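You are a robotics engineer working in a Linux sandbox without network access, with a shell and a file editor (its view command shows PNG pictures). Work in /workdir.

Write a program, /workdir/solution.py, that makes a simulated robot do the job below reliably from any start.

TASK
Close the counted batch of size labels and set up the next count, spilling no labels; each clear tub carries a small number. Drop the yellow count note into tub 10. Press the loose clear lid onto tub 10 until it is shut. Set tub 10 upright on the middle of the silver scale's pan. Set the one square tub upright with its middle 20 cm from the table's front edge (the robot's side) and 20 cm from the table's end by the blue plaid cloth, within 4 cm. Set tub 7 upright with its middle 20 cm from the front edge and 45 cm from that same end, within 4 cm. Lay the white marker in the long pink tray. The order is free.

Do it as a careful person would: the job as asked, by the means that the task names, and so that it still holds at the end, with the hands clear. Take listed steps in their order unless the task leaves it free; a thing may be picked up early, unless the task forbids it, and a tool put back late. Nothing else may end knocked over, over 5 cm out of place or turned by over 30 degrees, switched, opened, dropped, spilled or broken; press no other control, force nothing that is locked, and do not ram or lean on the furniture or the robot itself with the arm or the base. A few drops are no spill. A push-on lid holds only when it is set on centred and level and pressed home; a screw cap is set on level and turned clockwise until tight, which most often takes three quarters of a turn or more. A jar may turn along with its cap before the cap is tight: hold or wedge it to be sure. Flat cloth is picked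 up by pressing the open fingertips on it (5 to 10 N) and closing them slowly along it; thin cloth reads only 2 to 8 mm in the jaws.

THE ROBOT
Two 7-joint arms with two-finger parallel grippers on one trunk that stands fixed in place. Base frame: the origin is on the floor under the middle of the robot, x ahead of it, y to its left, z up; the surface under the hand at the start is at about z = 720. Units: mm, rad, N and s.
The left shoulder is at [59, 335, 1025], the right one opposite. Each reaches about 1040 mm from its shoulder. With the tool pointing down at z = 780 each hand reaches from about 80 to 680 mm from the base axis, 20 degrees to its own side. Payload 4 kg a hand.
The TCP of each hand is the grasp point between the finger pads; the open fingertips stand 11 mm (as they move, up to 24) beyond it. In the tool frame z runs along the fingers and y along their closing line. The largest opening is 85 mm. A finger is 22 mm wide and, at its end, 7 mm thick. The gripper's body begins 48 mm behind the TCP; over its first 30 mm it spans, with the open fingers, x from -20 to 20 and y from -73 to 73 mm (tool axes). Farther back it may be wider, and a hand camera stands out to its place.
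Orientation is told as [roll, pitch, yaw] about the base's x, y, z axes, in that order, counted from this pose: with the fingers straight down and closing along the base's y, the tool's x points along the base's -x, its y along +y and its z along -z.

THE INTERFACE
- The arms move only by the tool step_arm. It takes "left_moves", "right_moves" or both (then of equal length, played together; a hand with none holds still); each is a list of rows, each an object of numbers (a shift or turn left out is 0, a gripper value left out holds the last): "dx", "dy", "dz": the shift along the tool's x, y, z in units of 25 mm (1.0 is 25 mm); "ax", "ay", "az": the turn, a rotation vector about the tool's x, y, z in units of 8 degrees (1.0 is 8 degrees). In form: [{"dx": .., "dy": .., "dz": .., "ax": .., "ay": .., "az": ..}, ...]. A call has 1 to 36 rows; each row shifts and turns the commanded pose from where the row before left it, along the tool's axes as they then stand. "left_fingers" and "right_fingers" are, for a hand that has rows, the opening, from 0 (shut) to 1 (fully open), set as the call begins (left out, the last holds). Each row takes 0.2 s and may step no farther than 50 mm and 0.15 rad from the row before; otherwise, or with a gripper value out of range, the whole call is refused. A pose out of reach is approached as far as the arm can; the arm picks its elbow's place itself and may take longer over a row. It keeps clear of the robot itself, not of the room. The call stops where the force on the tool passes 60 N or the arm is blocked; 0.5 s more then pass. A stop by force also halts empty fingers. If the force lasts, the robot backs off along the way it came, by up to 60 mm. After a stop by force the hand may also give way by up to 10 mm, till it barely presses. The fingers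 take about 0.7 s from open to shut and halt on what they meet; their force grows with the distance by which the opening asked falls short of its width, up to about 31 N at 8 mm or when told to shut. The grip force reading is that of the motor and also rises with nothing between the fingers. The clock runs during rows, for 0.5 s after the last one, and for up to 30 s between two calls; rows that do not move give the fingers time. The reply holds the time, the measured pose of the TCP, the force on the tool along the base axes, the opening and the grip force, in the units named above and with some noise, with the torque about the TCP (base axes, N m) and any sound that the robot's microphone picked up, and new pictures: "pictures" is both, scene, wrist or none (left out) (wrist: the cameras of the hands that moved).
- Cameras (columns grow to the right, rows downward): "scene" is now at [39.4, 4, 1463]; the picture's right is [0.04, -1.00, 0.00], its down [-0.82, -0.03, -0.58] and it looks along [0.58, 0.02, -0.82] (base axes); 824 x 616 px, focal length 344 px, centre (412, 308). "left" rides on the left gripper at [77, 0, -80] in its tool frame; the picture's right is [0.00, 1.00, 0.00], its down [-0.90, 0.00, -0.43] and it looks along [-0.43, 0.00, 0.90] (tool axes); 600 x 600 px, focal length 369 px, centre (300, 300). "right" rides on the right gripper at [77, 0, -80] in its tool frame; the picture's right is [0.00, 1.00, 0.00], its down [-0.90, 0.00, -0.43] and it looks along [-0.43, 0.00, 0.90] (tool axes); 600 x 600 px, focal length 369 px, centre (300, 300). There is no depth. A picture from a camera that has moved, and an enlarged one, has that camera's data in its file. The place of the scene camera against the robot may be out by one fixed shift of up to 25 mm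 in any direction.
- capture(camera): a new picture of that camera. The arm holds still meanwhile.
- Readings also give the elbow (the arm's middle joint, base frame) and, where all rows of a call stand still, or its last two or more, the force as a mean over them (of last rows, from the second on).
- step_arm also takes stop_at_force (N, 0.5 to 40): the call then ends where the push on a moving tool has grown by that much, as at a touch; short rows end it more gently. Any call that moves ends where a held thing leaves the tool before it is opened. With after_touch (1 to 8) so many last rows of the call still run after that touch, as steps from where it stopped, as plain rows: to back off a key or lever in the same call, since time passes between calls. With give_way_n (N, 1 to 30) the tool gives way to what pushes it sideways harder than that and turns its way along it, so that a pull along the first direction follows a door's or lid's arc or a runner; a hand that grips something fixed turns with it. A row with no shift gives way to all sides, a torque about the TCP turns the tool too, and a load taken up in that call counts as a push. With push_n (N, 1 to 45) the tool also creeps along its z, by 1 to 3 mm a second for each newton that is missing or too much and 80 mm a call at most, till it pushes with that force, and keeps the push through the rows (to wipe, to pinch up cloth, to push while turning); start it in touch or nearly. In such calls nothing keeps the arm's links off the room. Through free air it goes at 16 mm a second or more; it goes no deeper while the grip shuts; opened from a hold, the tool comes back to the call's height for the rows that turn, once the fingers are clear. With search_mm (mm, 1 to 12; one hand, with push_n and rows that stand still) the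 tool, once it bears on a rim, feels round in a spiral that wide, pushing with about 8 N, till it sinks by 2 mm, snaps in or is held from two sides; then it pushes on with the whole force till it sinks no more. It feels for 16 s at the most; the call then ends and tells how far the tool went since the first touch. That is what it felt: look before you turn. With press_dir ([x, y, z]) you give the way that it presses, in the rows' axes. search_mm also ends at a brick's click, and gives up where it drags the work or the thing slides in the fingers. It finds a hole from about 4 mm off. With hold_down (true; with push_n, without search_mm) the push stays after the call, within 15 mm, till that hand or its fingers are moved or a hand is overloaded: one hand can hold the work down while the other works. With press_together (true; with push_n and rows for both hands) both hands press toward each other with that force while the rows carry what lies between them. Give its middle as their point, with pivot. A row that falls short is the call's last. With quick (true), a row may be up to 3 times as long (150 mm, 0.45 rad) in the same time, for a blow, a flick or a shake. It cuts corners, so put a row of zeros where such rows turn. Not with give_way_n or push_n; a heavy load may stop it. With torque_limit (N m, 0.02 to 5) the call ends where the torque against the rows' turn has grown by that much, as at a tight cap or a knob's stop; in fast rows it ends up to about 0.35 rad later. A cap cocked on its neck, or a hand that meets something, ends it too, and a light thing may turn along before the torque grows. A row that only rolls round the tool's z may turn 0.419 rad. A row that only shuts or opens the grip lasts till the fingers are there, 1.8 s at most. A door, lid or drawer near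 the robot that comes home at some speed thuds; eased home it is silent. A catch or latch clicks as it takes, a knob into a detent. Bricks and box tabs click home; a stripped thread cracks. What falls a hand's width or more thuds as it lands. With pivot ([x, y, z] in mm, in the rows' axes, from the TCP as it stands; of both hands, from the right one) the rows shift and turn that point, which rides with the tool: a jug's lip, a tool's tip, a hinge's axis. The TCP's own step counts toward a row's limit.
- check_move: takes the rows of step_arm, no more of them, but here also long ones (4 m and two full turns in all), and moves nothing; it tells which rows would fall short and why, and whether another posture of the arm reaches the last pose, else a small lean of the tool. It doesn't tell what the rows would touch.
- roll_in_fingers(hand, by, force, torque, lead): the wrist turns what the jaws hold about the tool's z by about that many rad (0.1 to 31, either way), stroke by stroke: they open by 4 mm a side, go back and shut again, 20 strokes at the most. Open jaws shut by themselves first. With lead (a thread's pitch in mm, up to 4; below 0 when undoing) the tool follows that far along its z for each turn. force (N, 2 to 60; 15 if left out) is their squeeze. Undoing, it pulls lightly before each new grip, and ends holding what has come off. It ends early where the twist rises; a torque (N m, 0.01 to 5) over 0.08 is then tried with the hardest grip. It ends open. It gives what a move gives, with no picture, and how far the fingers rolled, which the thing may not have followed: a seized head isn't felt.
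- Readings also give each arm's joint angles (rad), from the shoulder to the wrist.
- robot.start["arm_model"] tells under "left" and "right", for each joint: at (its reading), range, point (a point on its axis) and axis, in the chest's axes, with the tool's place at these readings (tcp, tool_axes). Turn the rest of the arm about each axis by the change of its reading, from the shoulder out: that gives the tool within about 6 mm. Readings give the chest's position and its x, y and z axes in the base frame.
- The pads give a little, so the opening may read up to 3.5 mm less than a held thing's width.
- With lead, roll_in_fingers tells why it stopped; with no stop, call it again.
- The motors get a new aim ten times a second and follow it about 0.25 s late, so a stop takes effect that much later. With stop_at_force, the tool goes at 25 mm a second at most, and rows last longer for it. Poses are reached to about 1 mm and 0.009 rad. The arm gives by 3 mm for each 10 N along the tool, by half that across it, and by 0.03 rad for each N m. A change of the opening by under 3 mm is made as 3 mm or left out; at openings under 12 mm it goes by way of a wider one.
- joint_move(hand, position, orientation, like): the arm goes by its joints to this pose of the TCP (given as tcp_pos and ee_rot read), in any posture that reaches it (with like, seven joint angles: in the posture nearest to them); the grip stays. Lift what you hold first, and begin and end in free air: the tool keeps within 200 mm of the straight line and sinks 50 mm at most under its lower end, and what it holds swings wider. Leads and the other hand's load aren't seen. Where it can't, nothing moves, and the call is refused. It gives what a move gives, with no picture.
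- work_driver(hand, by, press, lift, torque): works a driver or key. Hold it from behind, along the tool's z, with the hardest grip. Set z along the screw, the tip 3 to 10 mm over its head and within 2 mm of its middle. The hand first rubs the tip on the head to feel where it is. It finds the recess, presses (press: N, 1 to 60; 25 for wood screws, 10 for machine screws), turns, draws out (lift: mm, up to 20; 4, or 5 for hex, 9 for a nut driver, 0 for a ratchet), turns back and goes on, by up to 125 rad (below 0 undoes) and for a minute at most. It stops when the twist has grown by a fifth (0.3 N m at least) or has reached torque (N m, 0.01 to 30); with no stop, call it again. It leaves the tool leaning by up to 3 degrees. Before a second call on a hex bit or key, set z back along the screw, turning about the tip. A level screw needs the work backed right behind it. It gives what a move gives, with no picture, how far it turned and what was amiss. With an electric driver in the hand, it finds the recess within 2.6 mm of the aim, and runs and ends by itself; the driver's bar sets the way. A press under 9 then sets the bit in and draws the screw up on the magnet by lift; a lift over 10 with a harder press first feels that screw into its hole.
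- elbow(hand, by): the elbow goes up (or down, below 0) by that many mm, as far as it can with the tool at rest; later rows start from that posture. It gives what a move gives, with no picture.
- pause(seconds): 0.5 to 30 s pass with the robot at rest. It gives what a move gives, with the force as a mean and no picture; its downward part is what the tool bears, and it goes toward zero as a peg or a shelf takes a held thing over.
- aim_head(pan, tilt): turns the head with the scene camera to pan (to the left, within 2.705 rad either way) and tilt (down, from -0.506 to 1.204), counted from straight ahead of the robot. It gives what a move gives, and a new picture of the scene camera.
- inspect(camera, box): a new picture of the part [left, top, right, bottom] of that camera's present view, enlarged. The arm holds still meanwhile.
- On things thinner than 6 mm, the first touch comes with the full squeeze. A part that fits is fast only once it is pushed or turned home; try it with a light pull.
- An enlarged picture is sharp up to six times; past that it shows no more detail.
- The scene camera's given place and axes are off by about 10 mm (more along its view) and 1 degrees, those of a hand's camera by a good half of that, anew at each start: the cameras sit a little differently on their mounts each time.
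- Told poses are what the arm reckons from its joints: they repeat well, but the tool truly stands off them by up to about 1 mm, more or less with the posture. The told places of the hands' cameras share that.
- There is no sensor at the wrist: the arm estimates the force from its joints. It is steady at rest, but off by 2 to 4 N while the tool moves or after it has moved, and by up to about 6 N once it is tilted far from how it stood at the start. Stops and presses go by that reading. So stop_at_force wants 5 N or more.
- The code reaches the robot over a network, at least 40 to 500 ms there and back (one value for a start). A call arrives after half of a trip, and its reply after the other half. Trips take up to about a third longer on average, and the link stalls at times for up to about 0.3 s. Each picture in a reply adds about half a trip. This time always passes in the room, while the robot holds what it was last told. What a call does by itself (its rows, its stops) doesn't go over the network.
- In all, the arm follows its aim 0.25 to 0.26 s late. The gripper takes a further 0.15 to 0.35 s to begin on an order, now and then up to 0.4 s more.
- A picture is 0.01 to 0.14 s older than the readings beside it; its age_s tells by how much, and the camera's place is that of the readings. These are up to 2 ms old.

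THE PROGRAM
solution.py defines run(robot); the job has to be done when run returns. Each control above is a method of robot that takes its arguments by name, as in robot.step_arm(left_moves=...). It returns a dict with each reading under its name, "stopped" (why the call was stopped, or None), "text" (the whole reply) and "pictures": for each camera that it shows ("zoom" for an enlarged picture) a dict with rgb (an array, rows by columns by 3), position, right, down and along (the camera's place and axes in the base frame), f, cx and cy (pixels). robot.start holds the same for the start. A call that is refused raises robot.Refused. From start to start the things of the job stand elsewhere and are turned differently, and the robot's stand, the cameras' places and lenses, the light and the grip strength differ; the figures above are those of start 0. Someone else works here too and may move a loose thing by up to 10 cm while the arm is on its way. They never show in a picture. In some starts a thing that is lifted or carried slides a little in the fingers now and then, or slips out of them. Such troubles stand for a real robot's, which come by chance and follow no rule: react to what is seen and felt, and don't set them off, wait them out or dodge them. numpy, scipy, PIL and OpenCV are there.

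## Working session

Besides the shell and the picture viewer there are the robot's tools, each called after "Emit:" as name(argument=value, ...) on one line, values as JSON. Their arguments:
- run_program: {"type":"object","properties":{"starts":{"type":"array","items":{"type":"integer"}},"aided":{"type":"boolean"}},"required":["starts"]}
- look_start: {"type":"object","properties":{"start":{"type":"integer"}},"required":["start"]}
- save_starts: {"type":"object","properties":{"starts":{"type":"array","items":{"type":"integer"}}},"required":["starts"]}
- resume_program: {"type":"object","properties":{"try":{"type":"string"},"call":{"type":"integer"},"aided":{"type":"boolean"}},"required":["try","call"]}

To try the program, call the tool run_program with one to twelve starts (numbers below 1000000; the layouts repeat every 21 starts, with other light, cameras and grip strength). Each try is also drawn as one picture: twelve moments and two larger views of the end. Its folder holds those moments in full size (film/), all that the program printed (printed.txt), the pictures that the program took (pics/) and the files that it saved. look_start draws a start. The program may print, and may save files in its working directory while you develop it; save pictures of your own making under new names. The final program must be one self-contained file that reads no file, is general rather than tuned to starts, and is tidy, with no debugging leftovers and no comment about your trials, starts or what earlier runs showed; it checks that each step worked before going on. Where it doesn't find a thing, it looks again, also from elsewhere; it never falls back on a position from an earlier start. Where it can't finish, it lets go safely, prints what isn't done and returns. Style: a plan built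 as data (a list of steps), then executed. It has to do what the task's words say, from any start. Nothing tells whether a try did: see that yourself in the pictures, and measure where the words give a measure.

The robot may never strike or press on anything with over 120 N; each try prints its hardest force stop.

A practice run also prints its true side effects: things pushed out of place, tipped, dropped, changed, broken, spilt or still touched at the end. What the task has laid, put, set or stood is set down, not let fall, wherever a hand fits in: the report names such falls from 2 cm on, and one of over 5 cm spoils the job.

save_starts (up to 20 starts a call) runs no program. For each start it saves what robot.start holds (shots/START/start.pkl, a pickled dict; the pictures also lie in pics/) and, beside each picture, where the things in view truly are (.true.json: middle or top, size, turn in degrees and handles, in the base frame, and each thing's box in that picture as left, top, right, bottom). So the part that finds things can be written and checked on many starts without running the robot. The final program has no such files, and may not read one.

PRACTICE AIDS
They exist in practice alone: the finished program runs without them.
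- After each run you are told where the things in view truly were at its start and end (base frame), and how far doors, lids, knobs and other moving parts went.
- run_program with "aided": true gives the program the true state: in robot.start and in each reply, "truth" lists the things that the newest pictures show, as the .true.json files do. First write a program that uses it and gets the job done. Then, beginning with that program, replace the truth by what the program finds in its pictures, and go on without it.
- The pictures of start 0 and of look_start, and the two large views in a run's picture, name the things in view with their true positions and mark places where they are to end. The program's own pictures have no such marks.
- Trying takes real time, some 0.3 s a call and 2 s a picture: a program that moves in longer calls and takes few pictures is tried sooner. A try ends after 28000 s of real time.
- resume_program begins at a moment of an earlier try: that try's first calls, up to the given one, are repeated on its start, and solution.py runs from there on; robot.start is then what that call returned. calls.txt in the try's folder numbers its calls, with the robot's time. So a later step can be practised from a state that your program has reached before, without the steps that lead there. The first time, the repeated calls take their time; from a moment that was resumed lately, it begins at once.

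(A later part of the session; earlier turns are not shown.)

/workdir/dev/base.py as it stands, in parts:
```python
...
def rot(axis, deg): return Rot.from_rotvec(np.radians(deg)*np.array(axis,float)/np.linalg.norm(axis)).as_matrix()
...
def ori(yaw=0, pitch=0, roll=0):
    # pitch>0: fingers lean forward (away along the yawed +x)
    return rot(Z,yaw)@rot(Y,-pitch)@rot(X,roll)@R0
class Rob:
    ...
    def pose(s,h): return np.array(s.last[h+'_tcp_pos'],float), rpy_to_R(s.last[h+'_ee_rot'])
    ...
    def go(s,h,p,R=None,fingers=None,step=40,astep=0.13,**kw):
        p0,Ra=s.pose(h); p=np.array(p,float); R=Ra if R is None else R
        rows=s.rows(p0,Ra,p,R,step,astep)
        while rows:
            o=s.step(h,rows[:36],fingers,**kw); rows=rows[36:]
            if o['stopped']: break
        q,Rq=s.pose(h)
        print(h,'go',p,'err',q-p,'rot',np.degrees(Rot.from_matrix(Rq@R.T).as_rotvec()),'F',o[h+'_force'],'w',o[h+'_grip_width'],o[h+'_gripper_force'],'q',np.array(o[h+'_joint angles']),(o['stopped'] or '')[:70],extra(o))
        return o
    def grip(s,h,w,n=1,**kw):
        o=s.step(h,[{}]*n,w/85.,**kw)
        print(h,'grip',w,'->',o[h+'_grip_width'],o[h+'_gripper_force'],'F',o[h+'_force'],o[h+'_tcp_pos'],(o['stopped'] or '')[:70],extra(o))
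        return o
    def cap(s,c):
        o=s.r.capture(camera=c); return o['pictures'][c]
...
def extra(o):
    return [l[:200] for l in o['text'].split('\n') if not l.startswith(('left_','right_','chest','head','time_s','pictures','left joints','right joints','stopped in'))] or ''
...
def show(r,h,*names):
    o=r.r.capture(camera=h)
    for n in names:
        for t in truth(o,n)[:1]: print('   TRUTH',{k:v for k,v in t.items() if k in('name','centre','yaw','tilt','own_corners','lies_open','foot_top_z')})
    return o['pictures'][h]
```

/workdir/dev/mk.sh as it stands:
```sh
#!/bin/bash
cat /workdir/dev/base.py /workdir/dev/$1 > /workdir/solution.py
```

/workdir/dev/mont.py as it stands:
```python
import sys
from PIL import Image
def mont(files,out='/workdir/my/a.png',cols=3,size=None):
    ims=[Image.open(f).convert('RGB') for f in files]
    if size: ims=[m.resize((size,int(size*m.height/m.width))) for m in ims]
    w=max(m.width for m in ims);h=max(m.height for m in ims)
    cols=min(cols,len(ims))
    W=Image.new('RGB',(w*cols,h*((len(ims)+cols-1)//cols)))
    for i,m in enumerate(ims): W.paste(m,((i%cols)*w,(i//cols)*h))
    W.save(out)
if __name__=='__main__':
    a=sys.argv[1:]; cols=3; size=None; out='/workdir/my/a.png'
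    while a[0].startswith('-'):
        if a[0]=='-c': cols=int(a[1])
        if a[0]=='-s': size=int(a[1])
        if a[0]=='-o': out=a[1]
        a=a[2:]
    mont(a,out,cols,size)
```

View /workdir/my/a.png

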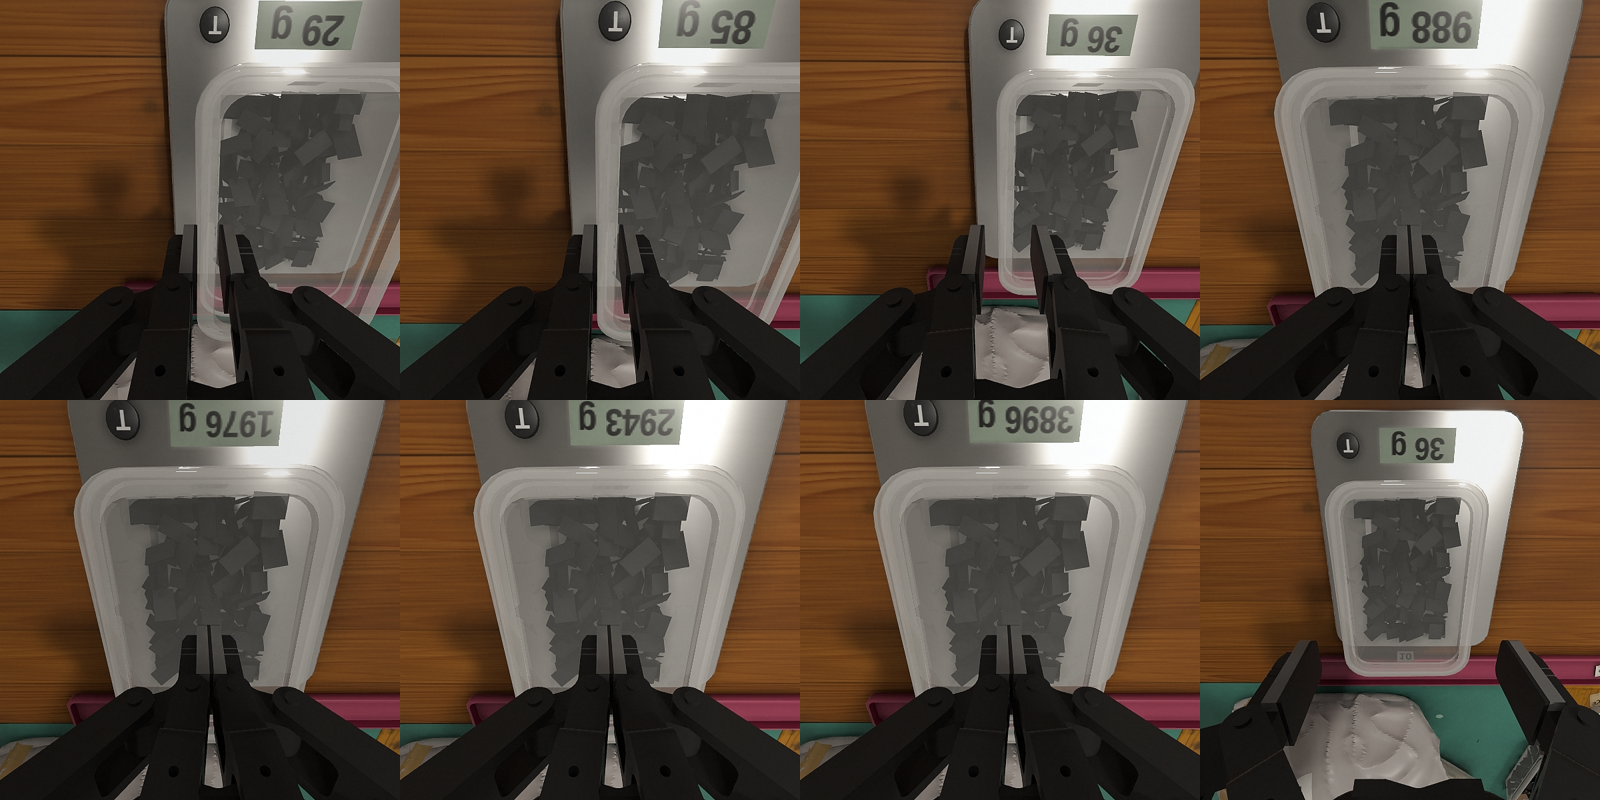

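```bash
cd /workdir; python3 - <<'E'
s=open('dev/base.py').read()
s=s.replace("print(h,'go',p,","if getattr(s,'verbose',1) or o['stopped'] or extra(o): print(h,'go',p,")
open('dev/base.py','w').write(s)
E
cat > dev/e6.py <<'E'
def wall(c,n_deg,half,top,slope,lean,yawrel,depth=20):
    n=rot(Z,n_deg)@X; t=np.cross(Z,n)
    R=rot(t,slope)@rot(n,lean)@ori(n_deg+yawrel)
    tipp=np.array([c[0],c[1],top])+n*half+R[:,2]*depth
    return tipp-24.2*R[:,2],R
def run(robot):
    r=Rob(robot); r.verbose=0
    h='left'
    r.go('right',[420,-330,950],ori(0))
    g,R=wall([800,256],180,76,792,8,0,-90)
    r.go(h,g-70*R[:,2],R,fingers=28/85)
    r.go(h,g,R,step=10,stop_at_force=8)
    r.grip(h,0); show(r,h,'square number 8 tub')
    r.go(h,g+[-10,0,20],R,step=8); show(r,h,'square number 8 tub')
    e=g+[-220,94,0]
    r.go(h,e+[0,0,20],R,step=20); show(r,h,'square number 8 tub')
    r.go(h,e+[0,0,-8],R,step=4,stop_at_force=5); show(r,h,'square number 8 tub')
    r.grip(h,28,2); p,_=r.pose(h); r.go(h,p-70*R[:,2],R,step=15); show(r,h,'square number 8 tub')
    # marker
    a=rot(Z,53)@X
    R=rot(a,-15)@ori(53); print(R[:,2])
    g=np.array([784,58,727.])-R[:,2]*(24.3-3.5)
    r.go(h,[600,200,950],R)
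    r.go(h,g-120*R[:,2],R); show(r,h,'marker pen','stray blank label')
    r.go(h,g-20*R[:,2],R,fingers=26/85)
    r.go(h,g,R,step=5,stop_at_force=6)
    r.grip(h,0); show(r,h,'marker pen','stray blank label')
    r.go(h,g+[0,0,30],R,step=8); show(r,h,'marker pen')
    R=rot(Y,-8)@ori(90)
    e=np.array([675,-140,731.])-R[:,2]*(24.3-3.5)
    r.go(h,e+[0,0,30],R,step=20); show(r,h,'marker pen')
    r.go(h,e+[0,0,-5],R,step=4,stop_at_force=5); show(r,h,'marker pen')
    r.grip(h,19,2); p,_=r.pose(h); r.go(h,p+[0,0,100],R,step=15); show(r,h,'marker pen','long pink tray')
    r.go(h,[450,330,950],ori(60))
    h='right'
    g,R=wall([878,-34],169,76,764,11,-25,-270); print(R[:,2])
    r.go(h,[600,-200,900],R,fingers=28/85)
    r.go(h,g-70*R[:,2],R,fingers=28/85); show(r,h,'number 7 tub')
    r.go(h,g,R,step=10,stop_at_force=8)
    r.grip(h,0); show(r,h,'number 7 tub')
    r.go(h,g+[-5,0,25],R,step=8); show(r,h,'number 7 tub');r.cap('scene')
    e=g+[-298,134,0]
    r.go(h,e+[0,0,25],R,step=20); show(r,h,'number 7 tub')
    r.go(h,e+[0,0,-8],R,step=4,stop_at_force=5); show(r,h,'number 7 tub')
    r.grip(h,28,2); p,_=r.pose(h); r.go(h,p-70*R[:,2],R,step=15); show(r,h,'number 7 tub')
E
sed -i 's/^    h=.left.$/    h="left"\n    g,R=wall([487,70],279,50,778,11,0,-270);r.go("right",g-70*R[:,2],R,fingers=28\/85);r.go("right",g,R,step=10);r.grip("right",0);r.go("right",g+[0,0,40],R,step=10);show(r,"right","number 10 tub");r.go("right",g+[51,-320,40],R,step=20);r.go("right",g+[51,-320,10],R,step=4,stop_at_force=5);r.grip("right",28,2);r.go("right",g+[51,-335,100],R,step=20);show(r,"right","number 10 tub")/' dev/e6.py
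python3 - <<'E'
import sys; sys.path.insert(0,'/workdir/dev')
exec(open('/workdir/dev/base.py').read()); exec(open('/workdir/dev/e6.py').read())
print(wall([487,70],279,50,778,11,0,-270)); print(wall([878,-34],169,76,764,11,-25,-270));print(wall([800,256],180,76,792,8,0,-90)); a=rot(Z,53)@X;print((rot(a,-15)@ori(53))[:,2],(rot(Y,-8)@ori(90))[:,2])
E
```

```text
(array([494.95,  19.82, 782.12]), array([[-0.99, -0.15, -0.03],
       [-0.16,  0.97,  0.19],
       [-0.  ,  0.19, -0.98]]))
(array([802.34, -21.1 , 767.74]), array([[ 0.09,  0.96,  0.25],
       [ 0.91, -0.19,  0.38],
       [ 0.41,  0.19, -0.89]]))
(array([723.42, 256.  , 796.16]), array([[-0.  , -0.99,  0.14],
       [-1.  ,  0.  , -0.  ],
       [-0.  , -0.14, -0.99]]))
[ 0.21 -0.16 -0.97] [ 0.14  0.   -0.99]
```

```bash
cd /workdir; dev/mk.sh e6.py
```

```text
(no output)
```

Emit:
run_program(starts=[8], aided=true)

```text
start 8: the program ran to its end; ended at 79 s after 58 calls; force stops 0; side effects: none; picture: runs/011_start8/film.png
truly, at the start (base frame, mm): count note middle [590.0, 310.0, 721.0], its own corners [[561.0, 323.0, 722.0], [576.0, 281.0, 722.0], [619.0, 297.0, 720.0], [604.0, 338.0, 720.0]], 100% lying open; number 10 tub middle [487.0, 70.0, 749.0], turned 99.0 degrees; kitchen scale pan top [538.0, -250.0, 738.0], turned -90.0 degrees; marker pen middle [784.0, 58.0, 727.0], turned -37.0 degrees; pen tray top [675.0, -185.0, 724.0], turned -90.0 degrees; number 7 tub middle [878.0, -34.0, 742.0], turned -101.0 degrees; square number 8 tub middle [800.0, 256.0, 756.0], turned -90.0 degrees; tub lid middle [550.0, -70.0, 723.0], turned -90.0 degrees; kitchen scale middle [520.0, -250.0, 729.0], turned -90.0 degrees; kitchen scale tare button middle [434.0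, -305.0, 739.0], slid to -0.0 (shut 0.0, open 2.0); long pink tray middle [675.0, -185.0, 725.0], turned -90.0 degrees; xxxl size label middle [742.0, 232.0, 728.0], its own corners [[749.0, 244.0, 730.0], [736.0, 243.0, 725.0], [735.0, 220.0, 726.0], [748.0, 220.0, 733.0]], 100% lying open; count slip middle [676.0, -3.0, 724.0], its own corners [[665.0, 5.0, 725.0], [670.0, -16.0, 725.0], [688.0, -12.0, 725.0], [683.0, 10.0, 725.0]], 100% lying open; xxxl size label middle [750.0, 264.0, 729.0], its own corners [[759.0, 274.0, 730.0], [745.0, 277.0, 729.0], [741.0, 253.0, 728.0], [754.0, 251.0, 730.0]], 100% lying open; xxxl size label middle [748.0, 293.0, 727.0], its own corners [[753.0, 306.0, 725.0], [739.0, 304.0, 725.0], [742.0, 280.0, 727.0], [756.0, 282.0, 728.0]], 100% lying open; xxxl size label middle [748.0, 224.0, 729.0], its own corners [[744.0, 237.0, 727.0], [757.0, 235.0, 731.0], [753.0, 211.0, 731.0], [740.0, 213.0, 728.0]], 100% lying open
truly, at the end (base frame, mm): count note middle [590.0, 310.0, 720.0], its own corners [[561.0, 323.0, 720.0], [576.0, 281.0, 720.0], [620.0, 297.0, 720.0], [605.0, 338.0, 720.0]], 100% lying open; number 10 tub middle [538.0, -250.0, 767.0], turned 99.0 degrees; kitchen scale pan top [538.0, -250.0, 738.0], turned -90.0 degrees; marker pen middle [784.0, 58.0, 727.0], turned -37.0 degrees; pen tray top [675.0, -185.0, 724.0], turned -90.0 degrees; number 7 tub middle [580.0, 101.0, 742.0], turned -101.0 degrees; square number 8 tub middle [582.0, 348.0, 756.0], turned -90.0 degrees; tub lid middle [550.0, -70.0, 723.0], turned -90.0 degrees; xxxl size label middle [525.0, 324.0, 728.0], its own corners [[531.0, 336.0, 730.0], [518.0, 336.0, 725.0], [518.0, 312.0, 726.0], [530.0, 312.0, 732.0]], 100% lying open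; count slip middle [676.0, -3.0, 724.0], its own corners [[665.0, 5.0, 725.0], [670.0, -16.0, 725.0], [688.0, -12.0, 725.0], [683.0, 10.0, 725.0]], 100% lying open; xxxl size label middle [553.0, 297.0, 730.0], its own corners [[563.0, 306.0, 731.0], [566.0, 292.0, 729.0], [543.0, 287.0, 728.0], [540.0, 301.0, 731.0]], 100% lying open; xxxl size label middle [550.0, 336.0, 730.0], its own corners [[558.0, 324.0, 728.0], [564.0, 337.0, 728.0], [542.0, 347.0, 730.0], [536.0, 335.0, 731.0]], 100% lying open; xxl size label middle [561.0, 300.0, 727.0], its own corners [[548.0, 294.0, 727.0], [560.0, 286.0, 725.0], [573.0, 306.0, 728.0], [562.0, 314.0, 729.0]], 100% lying open; xxxl size label middle [565.0, 326.0, 730.0], its own corners [[565.0, 339.0, 729.0], [577.0, 332.0, 728.0], [565.0, 312.0, 731.0], [553.0, 319.0, 732.0]], 100% lying open; xxxl size label middle [574.0, 297.0, 730.0], its own corners [[579.0, 309.0, 732.0], [588.0, 299.0, 732.0], [570.0, 284.0, 727.0], [561.0, 294.0, 728.0]], 100% lying open; xxxl size label middle [560.0, 363.0, 729.0], its own corners [[562.0, 377.0, 730.0], [550.0, 371.0, 732.0], [558.0, 349.0, 729.0], [571.0, 354.0, 727.0]], 100% lying open
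truly, parts that move: kitchen scale tare button slides from 0 (shut) to 2 (open) mm: -0 at the start, -0 to -0 on the way, -0 at the end
[718.0, 737.0]}
left go [ 672.11 -140.    781.6 ] err [ 88.49 220.3   59.2 ] rot [ -2.77  -7.21 -35.95] F [0.8, 1.5, 0.1] w 0.0 17.2 q [ 3.06 -1.39  1.62  0.85  1.44  1.38  1.42]  ['left hand out of reach, approached as far as the arm can: row 1 (row 1: joint 1 at its end (1 is at the shoulder); short by 18.0 mm and 0.052 rad)']
   TRUTH {'name': 'marker pen', 'centre': [784.0, 58.0, 727.0], 'yaw': -37.0, 'tilt': 90, 'foot_top_z': [718.0, 737.0]}
left go [ 672.11 -140.    746.6 ] err [ 79.99 210.6   85.  ] rot [ -2.83  -7.3  -30.31] F [1.1, 2.0, 0.0] w 0.0 17.0 q [ 3.06 -1.42  1.57  0.91  1.52  1.4   1.25]  ['left hand out of reach, approached as far as the arm can: row 2 (row 2: joint 1 at its end (1 is at the shoulder); short by 6.0 mm and 0.0 rad)']
   TRUTH {'name': 'marker pen', 'centre': [784.0, 58.0, 727.0], 'yaw': -37.0, 'tilt': 90, 'foot_top_z': [718.0, 737.0]}
left grip 19 -> 18.8 0.0 F [0.2, 1.7, 0.3] [752.1, 70.9, 831.7]  
left go [752.1  70.9 931.7] err [  0.3   0.7 -98.2] rot [ -2.7   -7.64 -29.8 ] F [1.5, 1.7, 0.3] w 18.8 0.0 q [ 3.06 -1.42  1.57  0.92  1.52  1.4   1.24]  ['left hand out of reach, approached as far as the arm can: row 1 (row 1: joint 1 at its end (1 is at the shoulder); short by 12.0 mm and 0.07 rad)']
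   TRUTH {'name': 'marker pen', 'centre': [784.0, 58.0, 727.0], 'yaw': -37.0, 'tilt': 90, 'foot_top_z': [718.0, 737.0]}
[ 0.25  0.38 -0.89]
   TRUTH {'name': 'number 7 tub', 'centre': [878.0, -34.0, 742.0], 'yaw': -101.0, 'tilt': 0, 'foot_top_z': [720.0, 764.0]}
right grip 0 -> 7.2 21.3 F [-0.5, -1.2, 4.3] [802.2, -21.7, 768.6]  
   TRUTH {'name': 'number 7 tub', 'centre': [878.0, -34.0, 742.0], 'yaw': -101.0, 'tilt': 0, 'foot_top_z': [720.0, 765.0]}
   TRUTH {'name': 'number 7 tub', 'centre': [873.0, -32.0, 762.0], 'yaw': -101.0, 'tilt': 3, 'foot_top_z': [736.0, 788.0]}
   TRUTH {'name': 'number 7 tub', 'centre': [579.0, 101.0, 764.0], 'yaw': -101.0, 'tilt': 2, 'foot_top_z': [738.0, 790.0]}
right go [504.34 112.9  759.74] err [-0.54  1.1   8.06] rot [ 0.11 -0.73 -0.1 ] F [-1.1, -0.9, 2.6] w 7.2 20.8 q [ 0.62  0.86 -0.17  1.71  0.06  0.11  0.67] stopped in row 9 (right hand): the force on the tool changed by as muc 
   TRUTH {'name': 'number 7 tub', 'centre': [580.0, 101.0, 742.0], 'yaw': -101.0, 'tilt': 0, 'foot_top_z': [720.0, 764.0]}
right grip 28 -> 28.1 0.1 F [-2.0, -1.0, 1.4] [503.8, 114.1, 767.5]  
   TRUTH {'name': 'number 7 tub', 'centre': [580.0, 101.0, 742.0], 'yaw': -101.0, 'tilt': 0, 'foot_top_z': [720.0, 764.0]}
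```

```bash
cd /workdir; d=$(ls -d runs/*|tail -1); cat $d/printed.txt | sed "s/'name': //; s/'own_corners'.*//" | cut -c1-200 | head -32;  python3 dev/mont.py -c 5 -s 360 $(ls $d/pics/*{left,right,scene}.png | sort | tail -n 15)
```

```text
right grip 0 -> 6.8 20.5 F [0.7, -1.1, 1.8] [494.1, 20.5, 781.9]  
   TRUTH {'number 10 tub', 'centre': [487.0, 71.0, 790.0], 'yaw': 99.0, 'tilt': 0, 'foot_top_z': [760.0, 819.0]}
right go [ 545.95 -300.18  792.12] err [ 0.05 -0.62  7.98] rot [-0.25 -0.27 -0.01] F [-0.9, -0.5, 3.1] w 6.8 19.5 q [-0.54  0.92 -0.83  1.64  0.59  0.88  2.84] stopped in row 8 (right hand): the force
right grip 28 -> 28.1 0.1 F [-0.7, -0.4, 2.7] [546.1, -300.8, 800.1]  
   TRUTH {'number 10 tub', 'centre': [538.0, -250.0, 767.0], 'yaw': 99.0, 'tilt': 0, 'foot_top_z': [738.0, 796.0]}
left grip 0 -> 6.8 20.3 F [-0.1, 0.5, 0.1] [723.6, 257.0, 797.2]  
   TRUTH {'square number 8 tub', 'centre': [801.0, 256.0, 756.0], 'yaw': -90.0, 'tilt': 0, 'foot_top_z': [720.0, 792.0]}
   TRUTH {'square number 8 tub', 'centre': [790.0, 255.0, 773.0], 'yaw': -90.0, 'tilt': 1, 'foot_top_z': [735.0, 811.0]}
   TRUTH {'square number 8 tub', 'centre': [581.0, 348.0, 772.0], 'yaw': -90.0, 'tilt': 1, 'foot_top_z': [735.0, 810.0]}
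left go [503.42 350.   788.16] err [1.08 0.3  9.34] rot [-0.12 -0.71 -0.27] F [0.7, 1.5, 2.7] w 6.8 19.9 q [ 2.38 -0.88  2.1   2.03  1.19  0.79  0.6 ] stopped in row 7 (left hand): the force on the to
   TRUTH {'square number 8 tub', 'centre': [582.0, 349.0, 757.0], 'yaw': -90.0, 'tilt': 1, 'foot_top_z': [720.0, 794.0]}
left grip 28 -> 28.1 0.0 F [0.7, 0.8, 1.2] [504.3, 350.1, 796.5]  
   TRUTH {'square number 8 tub', 'centre': [582.0, 348.0, 756.0], 'yaw': -90.0, 'tilt': 0, 'foot_top_z': [720.0, 792.0]}
[ 0.21 -0.16 -0.97]
   TRUTH {'marker pen', 'centre': [784.0, 58.0, 727.0], 'yaw': -37.0, 'tilt': 90, 'foot_top_z': [718.0, 737.0]}
   TRUTH {'stray blank label', 'centre': [802.0, 42.0, 721.0], 
left go [775.57  64.36 766.41] err [-17.87  17.54  87.49] rot [-0.11 -0.15  0.51] F [-0.2, 2.9, -0.5] w 24.8 0.0 q [ 3.06 -1.35  1.67  0.85  1.38  1.38  1.44]  ['left hand out of reach, approached as 
left go [779.7   61.24 747.09] err [-20.2   19.86  97.11] rot [-0.11 -0.15  0.51] F [-0.2, 2.2, -0.4] w 24.8 0.0 q [ 3.07 -1.36  1.67  0.85  1.39  1.37  1.44]  ['left hand out of reach, approached as 
left grip 0 -> 0.0 17.0 F [0.6, 1.2, 0.7] [759.5, 81.5, 845.1]  
   TRUTH {'marker pen', 'centre': [784.0, 58.0, 727.0], 'yaw': -37.0, 'tilt': 90, 'foot_top_z': [718.0, 737.0]}
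   TRUTH {'stray blank label', 'centre': [802.0, 42.0, 721.0], 
left go [779.7   61.24 777.09] err [-18.9   19.76  64.41] rot [-0.67 -0.23  0.52] F [0.4, 1.5, 0.1] w 0.0 16.9 q [ 3.06 -1.37  1.67  0.85  1.38  1.36  1.44]  ['left hand out of reach, approached as fa
   TRUTH {'marker pen', 'centre': [784.0, 58.0, 727.0], 'yaw': -37.0, 'tilt': 90, 'foot_top_z': [718.0, 737.0]}
left go [ 672.11 -140.    781.6 ] err [ 88.49 220.3   59.2 ] rot [ -2.77  -7.21 -35.95] F [0.8, 1.5, 0.1] w 0.0 17.2 q [ 3.06 -1.39  1.62  0.85  1.44  1.38  1.42]  ['left hand out of reach, approached
   TRUTH {'marker pen', 'centre': [784.0, 58.0, 727.0], 'yaw': -37.0, 'tilt': 90, 'foot_top_z': [718.0, 737.0]}
left go [ 672.11 -140.    746.6 ] err [ 79.99 210.6   85.  ] rot [ -2.83  -7.3  -30.31] F [1.1, 2.0, 0.0] w 0.0 17.0 q [ 3.06 -1.42  1.57  0.91  1.52  1.4   1.25]  ['left hand out of reach, approached
   TRUTH {'marker pen', 'centre': [784.0, 58.0, 727.0], 'yaw': -37.0, 'tilt': 90, 'foot_top_z': [718.0, 737.0]}
left grip 19 -> 18.8 0.0 F [0.2, 1.7, 0.3] [752.1, 70.9, 831.7]  
left go [752.1  70.9 931.7] err [  0.3   0.7 -98.2] rot [ -2.7   -7.64 -29.8 ] F [1.5, 1.7, 0.3] w 18.8 0.0 q [ 3.06 -1.42  1.57  0.92  1.52  1.4   1.24]  ['left hand out of reach, approached as far a
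   TRUTH {'marker pen', 'centre': [784.0, 58.0, 727.0], 'yaw': -37.0, 'tilt': 90, 'foot_top_z': [718.0, 737.0]}
[ 0.25  0.38 -0.89]
   TRUTH {'number 7 tub', 'centre': [878.0, -34.0, 742.0], 'yaw': -101.0, 'tilt': 0, 'foot_top_z': [720.0, 764.0]}
```

View /workdir/my/a.png

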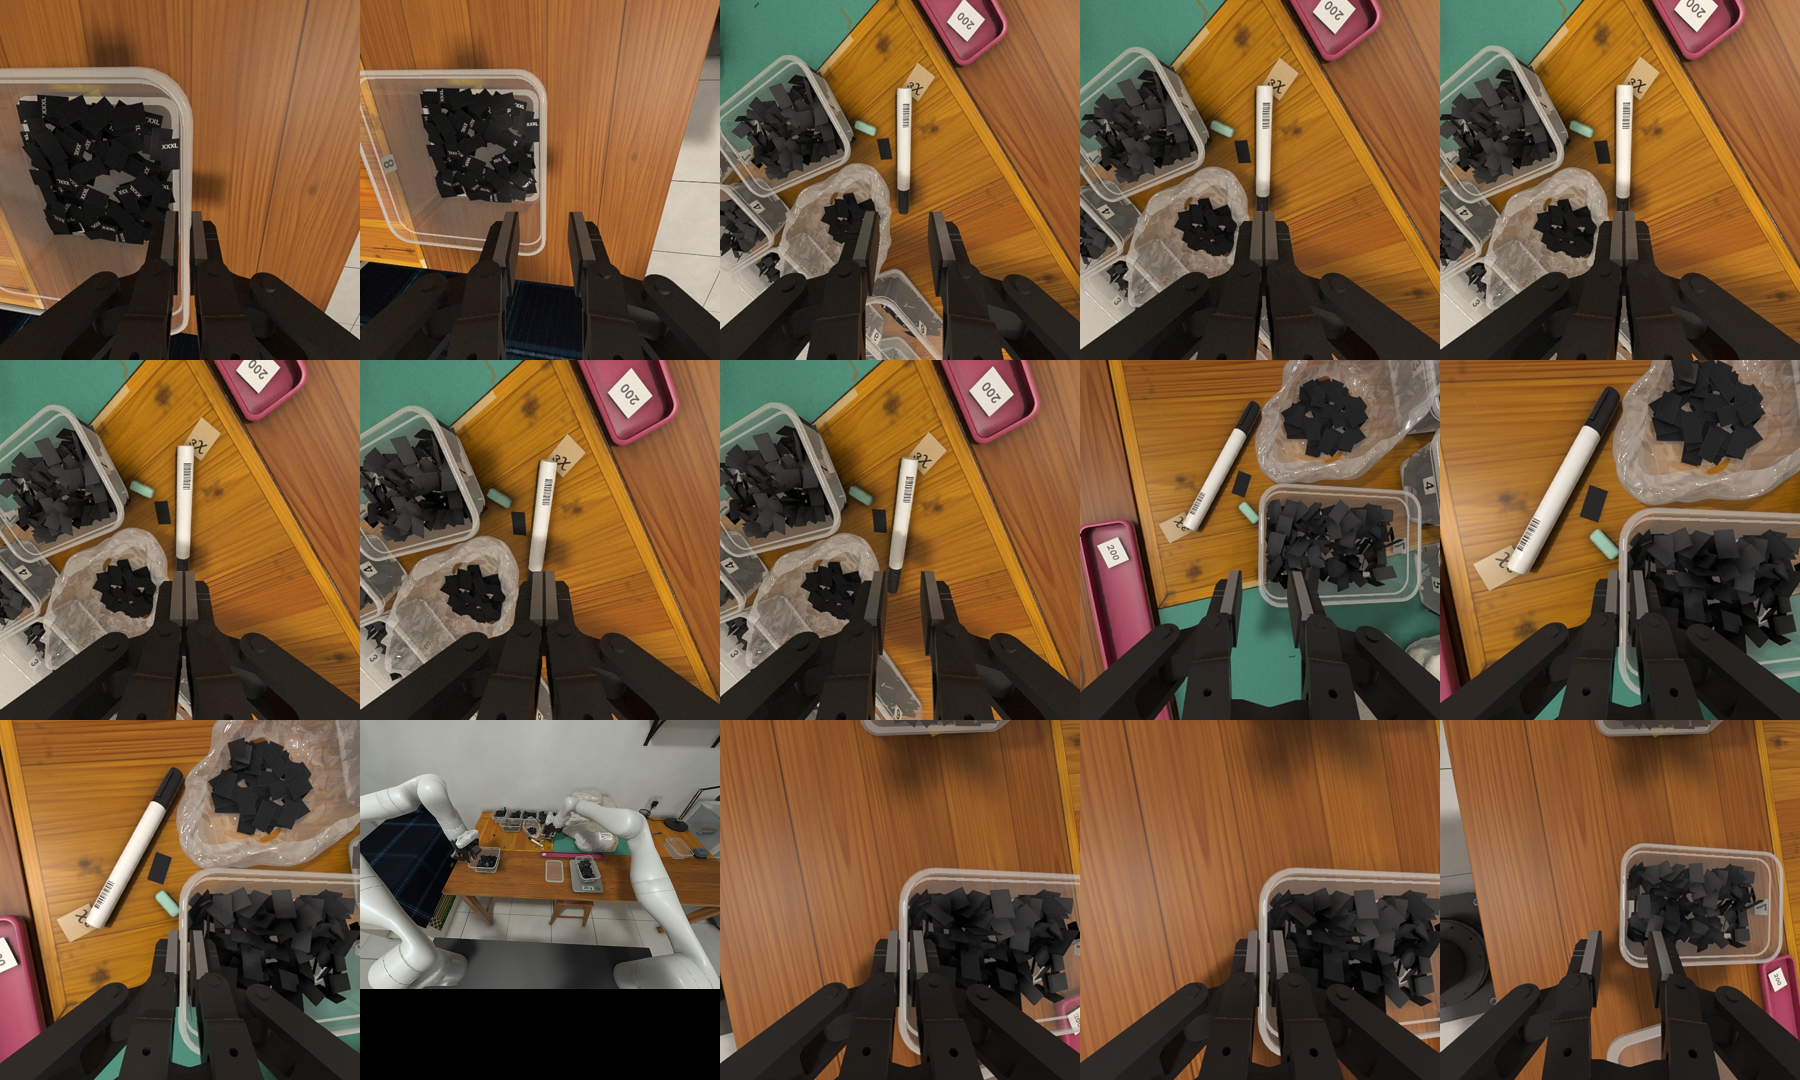

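```bash
cd /workdir; python3 - <<'E'
import pickle,numpy as np
np.set_printoptions(precision=2,suppress=True,linewidth=200)
for s in range(40):
    d=pickle.load(open(f'shots/{s}/start.pkl','rb'))
    if s<21 or abs(d['left_joint angles'][0])>1 or abs(d['right_joint angles'][0])>1: print(s,np.array(d['left_joint angles']),np.array(d['right_joint angles']),round(d['left']['f']),round(d['right']['f']),round(d['scene']['f']))
E
```

```text
Traceback (most recent call last):
  File "<stdin>", line 5, in <module>
KeyError: 'left'
```

```bash
cd /workdir; python3 - <<'E'
import pickle,numpy as np
np.set_printoptions(precision=2,suppress=True,linewidth=200)
for s in range(40):
    d=pickle.load(open(f'shots/{s}/start.pkl','rb'));P=d['pictures']
    if s<12 or abs(d['left_joint angles'][0])>1 or abs(d['right_joint angles'][0])>1 or d['left_joint angles'][1]<0 or d['right_joint angles'][1]<0: print(s,np.array(d['left_joint angles']),np.array(d['right_joint angles']),[round(P[c]['f']) for c in P])
E
```

```text
0 [-0.18  0.59 -0.86  1.44  0.46  1.31  2.44] [-0.49  0.52 -1.12  1.45  0.47  1.46  2.52] [344, 369, 369]
1 [-0.15  0.22 -0.65  1.51  0.13  1.45  2.64] [ 0.27  0.38 -0.4   1.37  0.14  1.42  2.47] [353, 369, 369]
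2 [-0.06  0.28 -0.65  1.43  0.17  1.49  2.56] [-0.22  0.3  -0.84  1.5   0.23  1.44  2.51] [408, 369, 369]
3 [ 0.78  0.41  1.2   1.49 -0.38  1.5  -2.73] [-0.01  0.35 -0.7   1.43  0.23  1.44  2.46] [341, 369, 369]
4 [ 0.11  0.34 -0.53  1.4   0.17  1.46  2.5 ] [-0.58  0.36 -1.27  1.55  0.35  1.48  2.44] [333, 369, 369]
5 [ 0.01  0.38 -0.68  1.5   0.24  1.36  2.44] [-0.65  0.64 -1.4   1.54  0.64  1.49  2.38] [307, 369, 369]
6 [-0.15  0.48 -0.66  1.48  0.3   1.29  2.6 ] [-0.17  0.3  -0.79  1.45  0.21  1.48  2.51] [334, 369, 369]
7 [-0.69  0.44 -1.1   1.4   0.39  1.54  2.76] [ 0.01  0.36 -0.67  1.45  0.22  1.41  2.45] [327, 369, 369]
8 [ 2.38 -0.86  1.43  1.67  0.85  1.61  2.17] [ 0.18  0.41 -0.53  1.44  0.2   1.36  2.42] [335, 369, 369]
9 [-0.03  0.5  -0.6   1.34  0.28  1.38  2.58] [-0.45  0.52 -1.12  1.39  0.47  1.51  2.5 ] [348, 369, 369]
10 [-0.2   0.31 -0.51  1.44  0.15  1.43  2.83] [-0.56  0.37 -1.26  1.56  0.36  1.47  2.42] [335, 369, 369]
11 [-0.55  0.62 -1.29  1.51  0.6   1.46  2.39] [-0.41  0.53 -1.05  1.45  0.46  1.42  2.5 ] [337, 369, 369]
17 [ 2.29 -0.41  1.56  1.62  0.41  1.53  2.39] [-0.04  0.35 -0.72  1.45  0.23  1.42  2.46] [318, 369, 369]
```

```bash
cd /workdir; cat > dev/p1_motion.py <<'E'
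import math
from dataclasses import dataclass, replace

import cv2
import numpy as np
from scipy.optimize import least_squares
from scipy.spatial.transform import Rotation

X, Y, Z = np.eye(3)
TABLE_Z = 720.0
TRAVEL_Z = 900.0            # the TCP crosses the table at this height or above
TIP = 24.3                  # nearly shut fingertips stand this far beyond the TCP
OPEN = 85.0
FINGERS_DOWN = np.diag([-1.0, 1.0, -1.0])


class Trouble(Exception):
    """A step did not go as meant; the text says what was seen or felt."""


# ---------------------------------------------------------------- geometry

def turn(axis, degrees):
    return cv2.Rodrigues(np.asarray(axis, float) * math.radians(degrees))[0]


def rotvec(matrix):
    return Rotation.from_matrix(matrix).as_rotvec()


def heading(degrees):
    return turn(Z, degrees) @ X


def bearing(vector):
    return math.degrees(math.atan2(vector[1], vector[0]))


def wrap(degrees, period=360.0):
    return (degrees + period / 2) % period - period / 2


def norm(vector):
    return float(np.linalg.norm(vector))


def at_height(point, z):
    return np.array([point[0], point[1], z], float)


def down(yaw):
    """Tool axes with the fingers straight down and the camera looking along yaw."""
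    return turn(Z, yaw) @ FINGERS_DOWN


@dataclass
class Pose:
    p: np.ndarray
    R: np.ndarray

    def __matmul__(self, other):
        return Pose(self.p + self.R @ other.p, self.R @ other.R)

    def inverse(self):
        return Pose(-self.R.T @ self.p, self.R.T)

    def apply(self, points):
        return np.asarray(points, float) @ self.R.T + self.p

    def shifted(self, by):
        return Pose(self.p + by, self.R)

    def backed(self, mm):
        return self.shifted(-mm * self.R[:, 2])

    def toward(self, other, part):
        swing = Rotation.from_rotvec(part * rotvec(self.R.T @ other.R)).as_matrix()
        return Pose(self.p + part * (other.p - self.p), self.R @ swing)

    def gap(self, other):
        """Distance in mm and angle in degrees to another pose."""
        return norm(other.p - self.p), math.degrees(norm(rotvec(self.R.T @ other.R)))

    @property
    def yaw(self):
        return bearing(self.R[:, 0])

    @property
    def tilt(self):
        return math.degrees(math.acos(min(1.0, abs(self.R[2, 2]))))


def level(point, yaw):
    return Pose(np.asarray(point, float), turn(Z, yaw))


def tips_at(point, axes):
    """The tool pose that has its fingertips at this point."""
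    return Pose(np.asarray(point, float) - TIP * axes[:, 2], axes)


# ---------------------------------------------------------------- the arms

class Kinematics:
    """The arm as robot.start describes it, to choose postures and grips within reach."""

    EASY = np.array([0.0, 0.8, -0.7, 1.6, 0.6, 1.0, 0.0])

    def __init__(self, start, side):
        model = start["arm_model"][side]
        chest = Pose(np.array(start["chest position"]), np.array(start["chest axes"]).T)
        self.zero = np.array(model["at"])
        self.low, self.high = np.array(model["range"]).T
        self.points = chest.apply(model["point"])
        self.axes = np.array(model["axis"]) @ chest.R.T
        self.axes /= np.linalg.norm(self.axes, axis=1, keepdims=True)
        self.tool = chest @ Pose(np.array(model["tcp"]), np.array(model["tool_axes"]).T)

    def forward(self, joints):
        frame, points, axes = Pose(np.zeros(3), np.eye(3)), [], []
        for point, axis, angle in zip(self.points, self.axes, joints - self.zero):
            points.append(frame.apply(point))
            axes.append(frame.R @ axis)
            spin = cv2.Rodrigues(axis * angle)[0]
            frame = frame @ Pose(point - spin @ point, spin)
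        return frame @ self.tool, np.array(points), np.array(axes)

    def solve(self, goal, joints, rounds, ease=0.0):
        """Joint angles for the pose, or None; ease draws the elbow toward an easy posture."""
        joints = np.array(joints, float)
        for k in range(rounds):
            tool, points, axes = self.forward(joints)
            error = np.r_[(goal.p - tool.p) / 300, rotvec(goal.R @ tool.R.T)]
            easing = ease if k < rounds - 5 else 0.0
            if norm(error) < 3e-3 and not easing:
                return joints
            jacobian = np.vstack([np.cross(axes, tool.p - points).T / 300, axes.T])
            inverse = jacobian.T @ np.linalg.inv(jacobian @ jacobian.T + 3e-4 * np.eye(6))
            pull = easing * (self.EASY - joints) * [0, 0.5, 1, 0, 0.2, 0, 0]
            step = inverse @ error + (np.eye(7) - inverse @ jacobian) @ pull
            joints += step * min(1.0, 0.4 / max(abs(step).max(), 1e-9))
        return None

    def posture(self, goal):
        """The elbow-up posture for a pose, or None."""
        seed = self.EASY.copy()
        tool, _, axes = self.forward(seed)
        seed[6] = math.radians(wrap(goal.yaw - tool.yaw)) * np.sign(axes[6, 2])
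        joints = self.solve(goal, seed, 24, ease=0.7)
        if joints is not None:
            joints[6] = wrap(joints[6], 2 * math.pi)
        return joints

    def margin(self, route):
        """The least room (rad) that any joint keeps along the route; -1 if out of reach."""
        joints = self.posture(route[0])
        least = 1.0
        for a, b in zip(route, route[1:] or route):
            mm, degrees = a.gap(b)
            count = math.ceil(max(mm / 60, degrees / 20, 1))
            for k in range(count + 1):
                if joints is not None:
                    joints = self.solve(a.toward(b, k / count), joints, 10)
                if joints is None:
                    return -1.0
                room = np.minimum(joints - self.low, self.high - joints)
                least = min(least, room.min(), joints[3] - 0.35)
        return least


class Link:
    """The robot's controls, with the newest readings kept."""

    def __init__(self, robot):
        self.robot = robot
        self.readings = dict(robot.start)

    def __call__(self, control, **arguments):
        reply = getattr(self.robot, control)(**arguments)
        self.readings.update(reply)
        return reply
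E
cat > dev/e7.py <<'E'
import pickle
np.set_printoptions(precision=2,suppress=True,linewidth=200)
class H:
    def __init__(s,link,side): s.link=link; s.side=side; s.kin=Kinematics(link.robot.start,side)
    @property
    def pose(s):
        r=s.link.readings; return Pose(np.array(r[s.side+'_tcp_pos']),Rotation.from_euler('xyz',r[s.side+'_ee_rot']).as_matrix()@FINGERS_DOWN)
    def jm(s,g):
        q=s.kin.posture(g)
        t0=s.link.readings['time_s']
        try:
            o=s.link('joint_move',hand=s.side,position=[float(v) for v in g.p],orientation=[float(v) for v in Rotation.from_matrix(g.R@FINGERS_DOWN).as_euler('xyz')],like=[float(v) for v in q])
            print(s.side,g.p,'gap',np.array(s.pose.gap(g)),'dq',np.array(o[s.side+'_joint angles'])-q,'t',round(o['time_s']-t0,1),o['stopped'] or '')
        except s.link.robot.Refused as e: print('REFUSED',s.side,g.p,q,e)
    def cap(s,tag,log):
        o=s.link('capture',camera=s.side); log.append((tag,s.side,o['pictures'][s.side],s.pose.p,s.pose.R,o.get('truth')))
        return o['pictures'][s.side]
def aim(c,R,dist):
    cam=np.array([77,0,-80.]); along=np.array([-0.4315,0,0.9021])
    ray=turn(Y,-8)@along
    return Pose(np.array(c,float)-R@(cam+dist*ray),R)
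def run(robot):
    link=Link(robot); L=H(link,'left'); Rr=H(link,'right'); log=[]
    Rr.jm(Pose(np.array([420,-330,1040.]),down(0)))
    L.jm(Pose(np.array([420,330,1040.]),down(0)))
    L.cap('survey',log)
    for yaw,lean in ((0,0),(60,-15),(120,0),(180,20),(180,0)):
        L.jm(aim([540,220,720],turn(Z,yaw)@turn(Y,lean)@FINGERS_DOWN,310)); L.cap('cal',log)
    L.jm(Pose(np.array([600,200,950.]),turn(Y,-10)@down(0))); L.cap('back',log)
    L.jm(Pose(np.array([420,420,1040.]),down(0)))
    Rr.jm(Pose(np.array([420,-150,1040.]),down(0))); Rr.cap('survey',log)
    for yaw,lean in ((0,0),(-60,-15),(-120,0),(-180,20),(-180,0)):
        Rr.jm(aim([540,-100,720],turn(Z,yaw)@turn(Y,lean)@FINGERS_DOWN,310)); Rr.cap('cal',log)
    Rr.jm(Pose(np.array([480,50,910.]),down(-20))); Rr.cap('t10',log)
    Rr.jm(Pose(np.array([640,-60,950.]),turn(Y,-10)@down(0))); Rr.cap('back',log)
    pickle.dump(log,open('log.pkl','wb'))
E
cat dev/p1_motion.py dev/e7.py > solution.py; python3 - <<'E'
import pickle,time
exec(open('/workdir/solution.py').read())
d=pickle.load(open('/workdir/shots/8/start.pkl','rb'))
for side,sg in (('left',1),('right',-1)):
    K=Kinematics(d,side)
    for yaw,lean in ((0,0),(60,-15),(120,0),(180,20),(180,0)):
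        g=aim([540,220 if sg>0 else -100,720],turn(Z,sg*yaw)@turn(Y,lean)@FINGERS_DOWN,310)
        t=time.time();print(side,g.p,g.R[:,2],K.posture(g),K.margin([g]),round(time.time()-t,3))
E
```

```text
left [445.62 220.   898.31] [ 0.  0. -1.] [-0.26  0.52 -0.77  1.87  0.44  0.93  2.43] 0.6217547497038378 0.01
left [471.34 101.08 867.81] [ 0.13  0.22 -0.97] [ 0.25  0.72 -0.69  1.66  0.77  1.12  0.84] 0.8682472224308802 0.009
left [587.19 138.26 898.31] [ 0.  0. -1.] [-0.    0.83 -0.71  1.28  0.53  1.22  0.33] 0.819447467306887 0.01
left [567.7  220.   919.84] [ 0.34 -0.   -0.94] [-0.23  0.53 -0.72  1.81  0.75  0.71 -0.89] 0.7188092363603482 0.009
left [634.38 220.   898.31] [ 0.  0. -1.] [-0.13  0.88 -0.7   1.17  0.54  1.27 -0.54] 0.7678296338444295 0.009
right [ 445.62 -100.    898.31] [ 0.  0. -1.] [ 0.05  0.61 -0.75  1.71  0.48  1.01  2.17] 0.8239723663473593 0.009
right [471.34  18.92 867.81] [ 0.13 -0.22 -0.97] [ 0.5   0.87 -0.67  1.34  0.76  1.3   0.79] 0.7400970582654438 0.009
right [587.19 -18.26 898.31] [ 0.  0. -1.] [ 0.25  0.94 -0.69  1.03  0.56  1.34  0.2 ] 0.6779767482879583 0.009
right [ 567.7  -100.    919.84] [ 0.34  0.   -0.94] [ 0.08  0.62 -0.69  1.65  0.82  0.85 -1.13] 0.8758124964147678 0.009
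right [ 634.38 -100.    898.31] [ 0.  0. -1.] [ 0.11  0.95 -0.69  0.99  0.56  1.36 -0.69] 0.6441645685070639 0.009
```

```bash
cd /workdir; sed -i 's/ray=turn(Y,-8)@along/ray=turn(Y,8)@along/' dev/e7.py; cat dev/p1_motion.py dev/e7.py > solution.py
```

```text
(no output)
```

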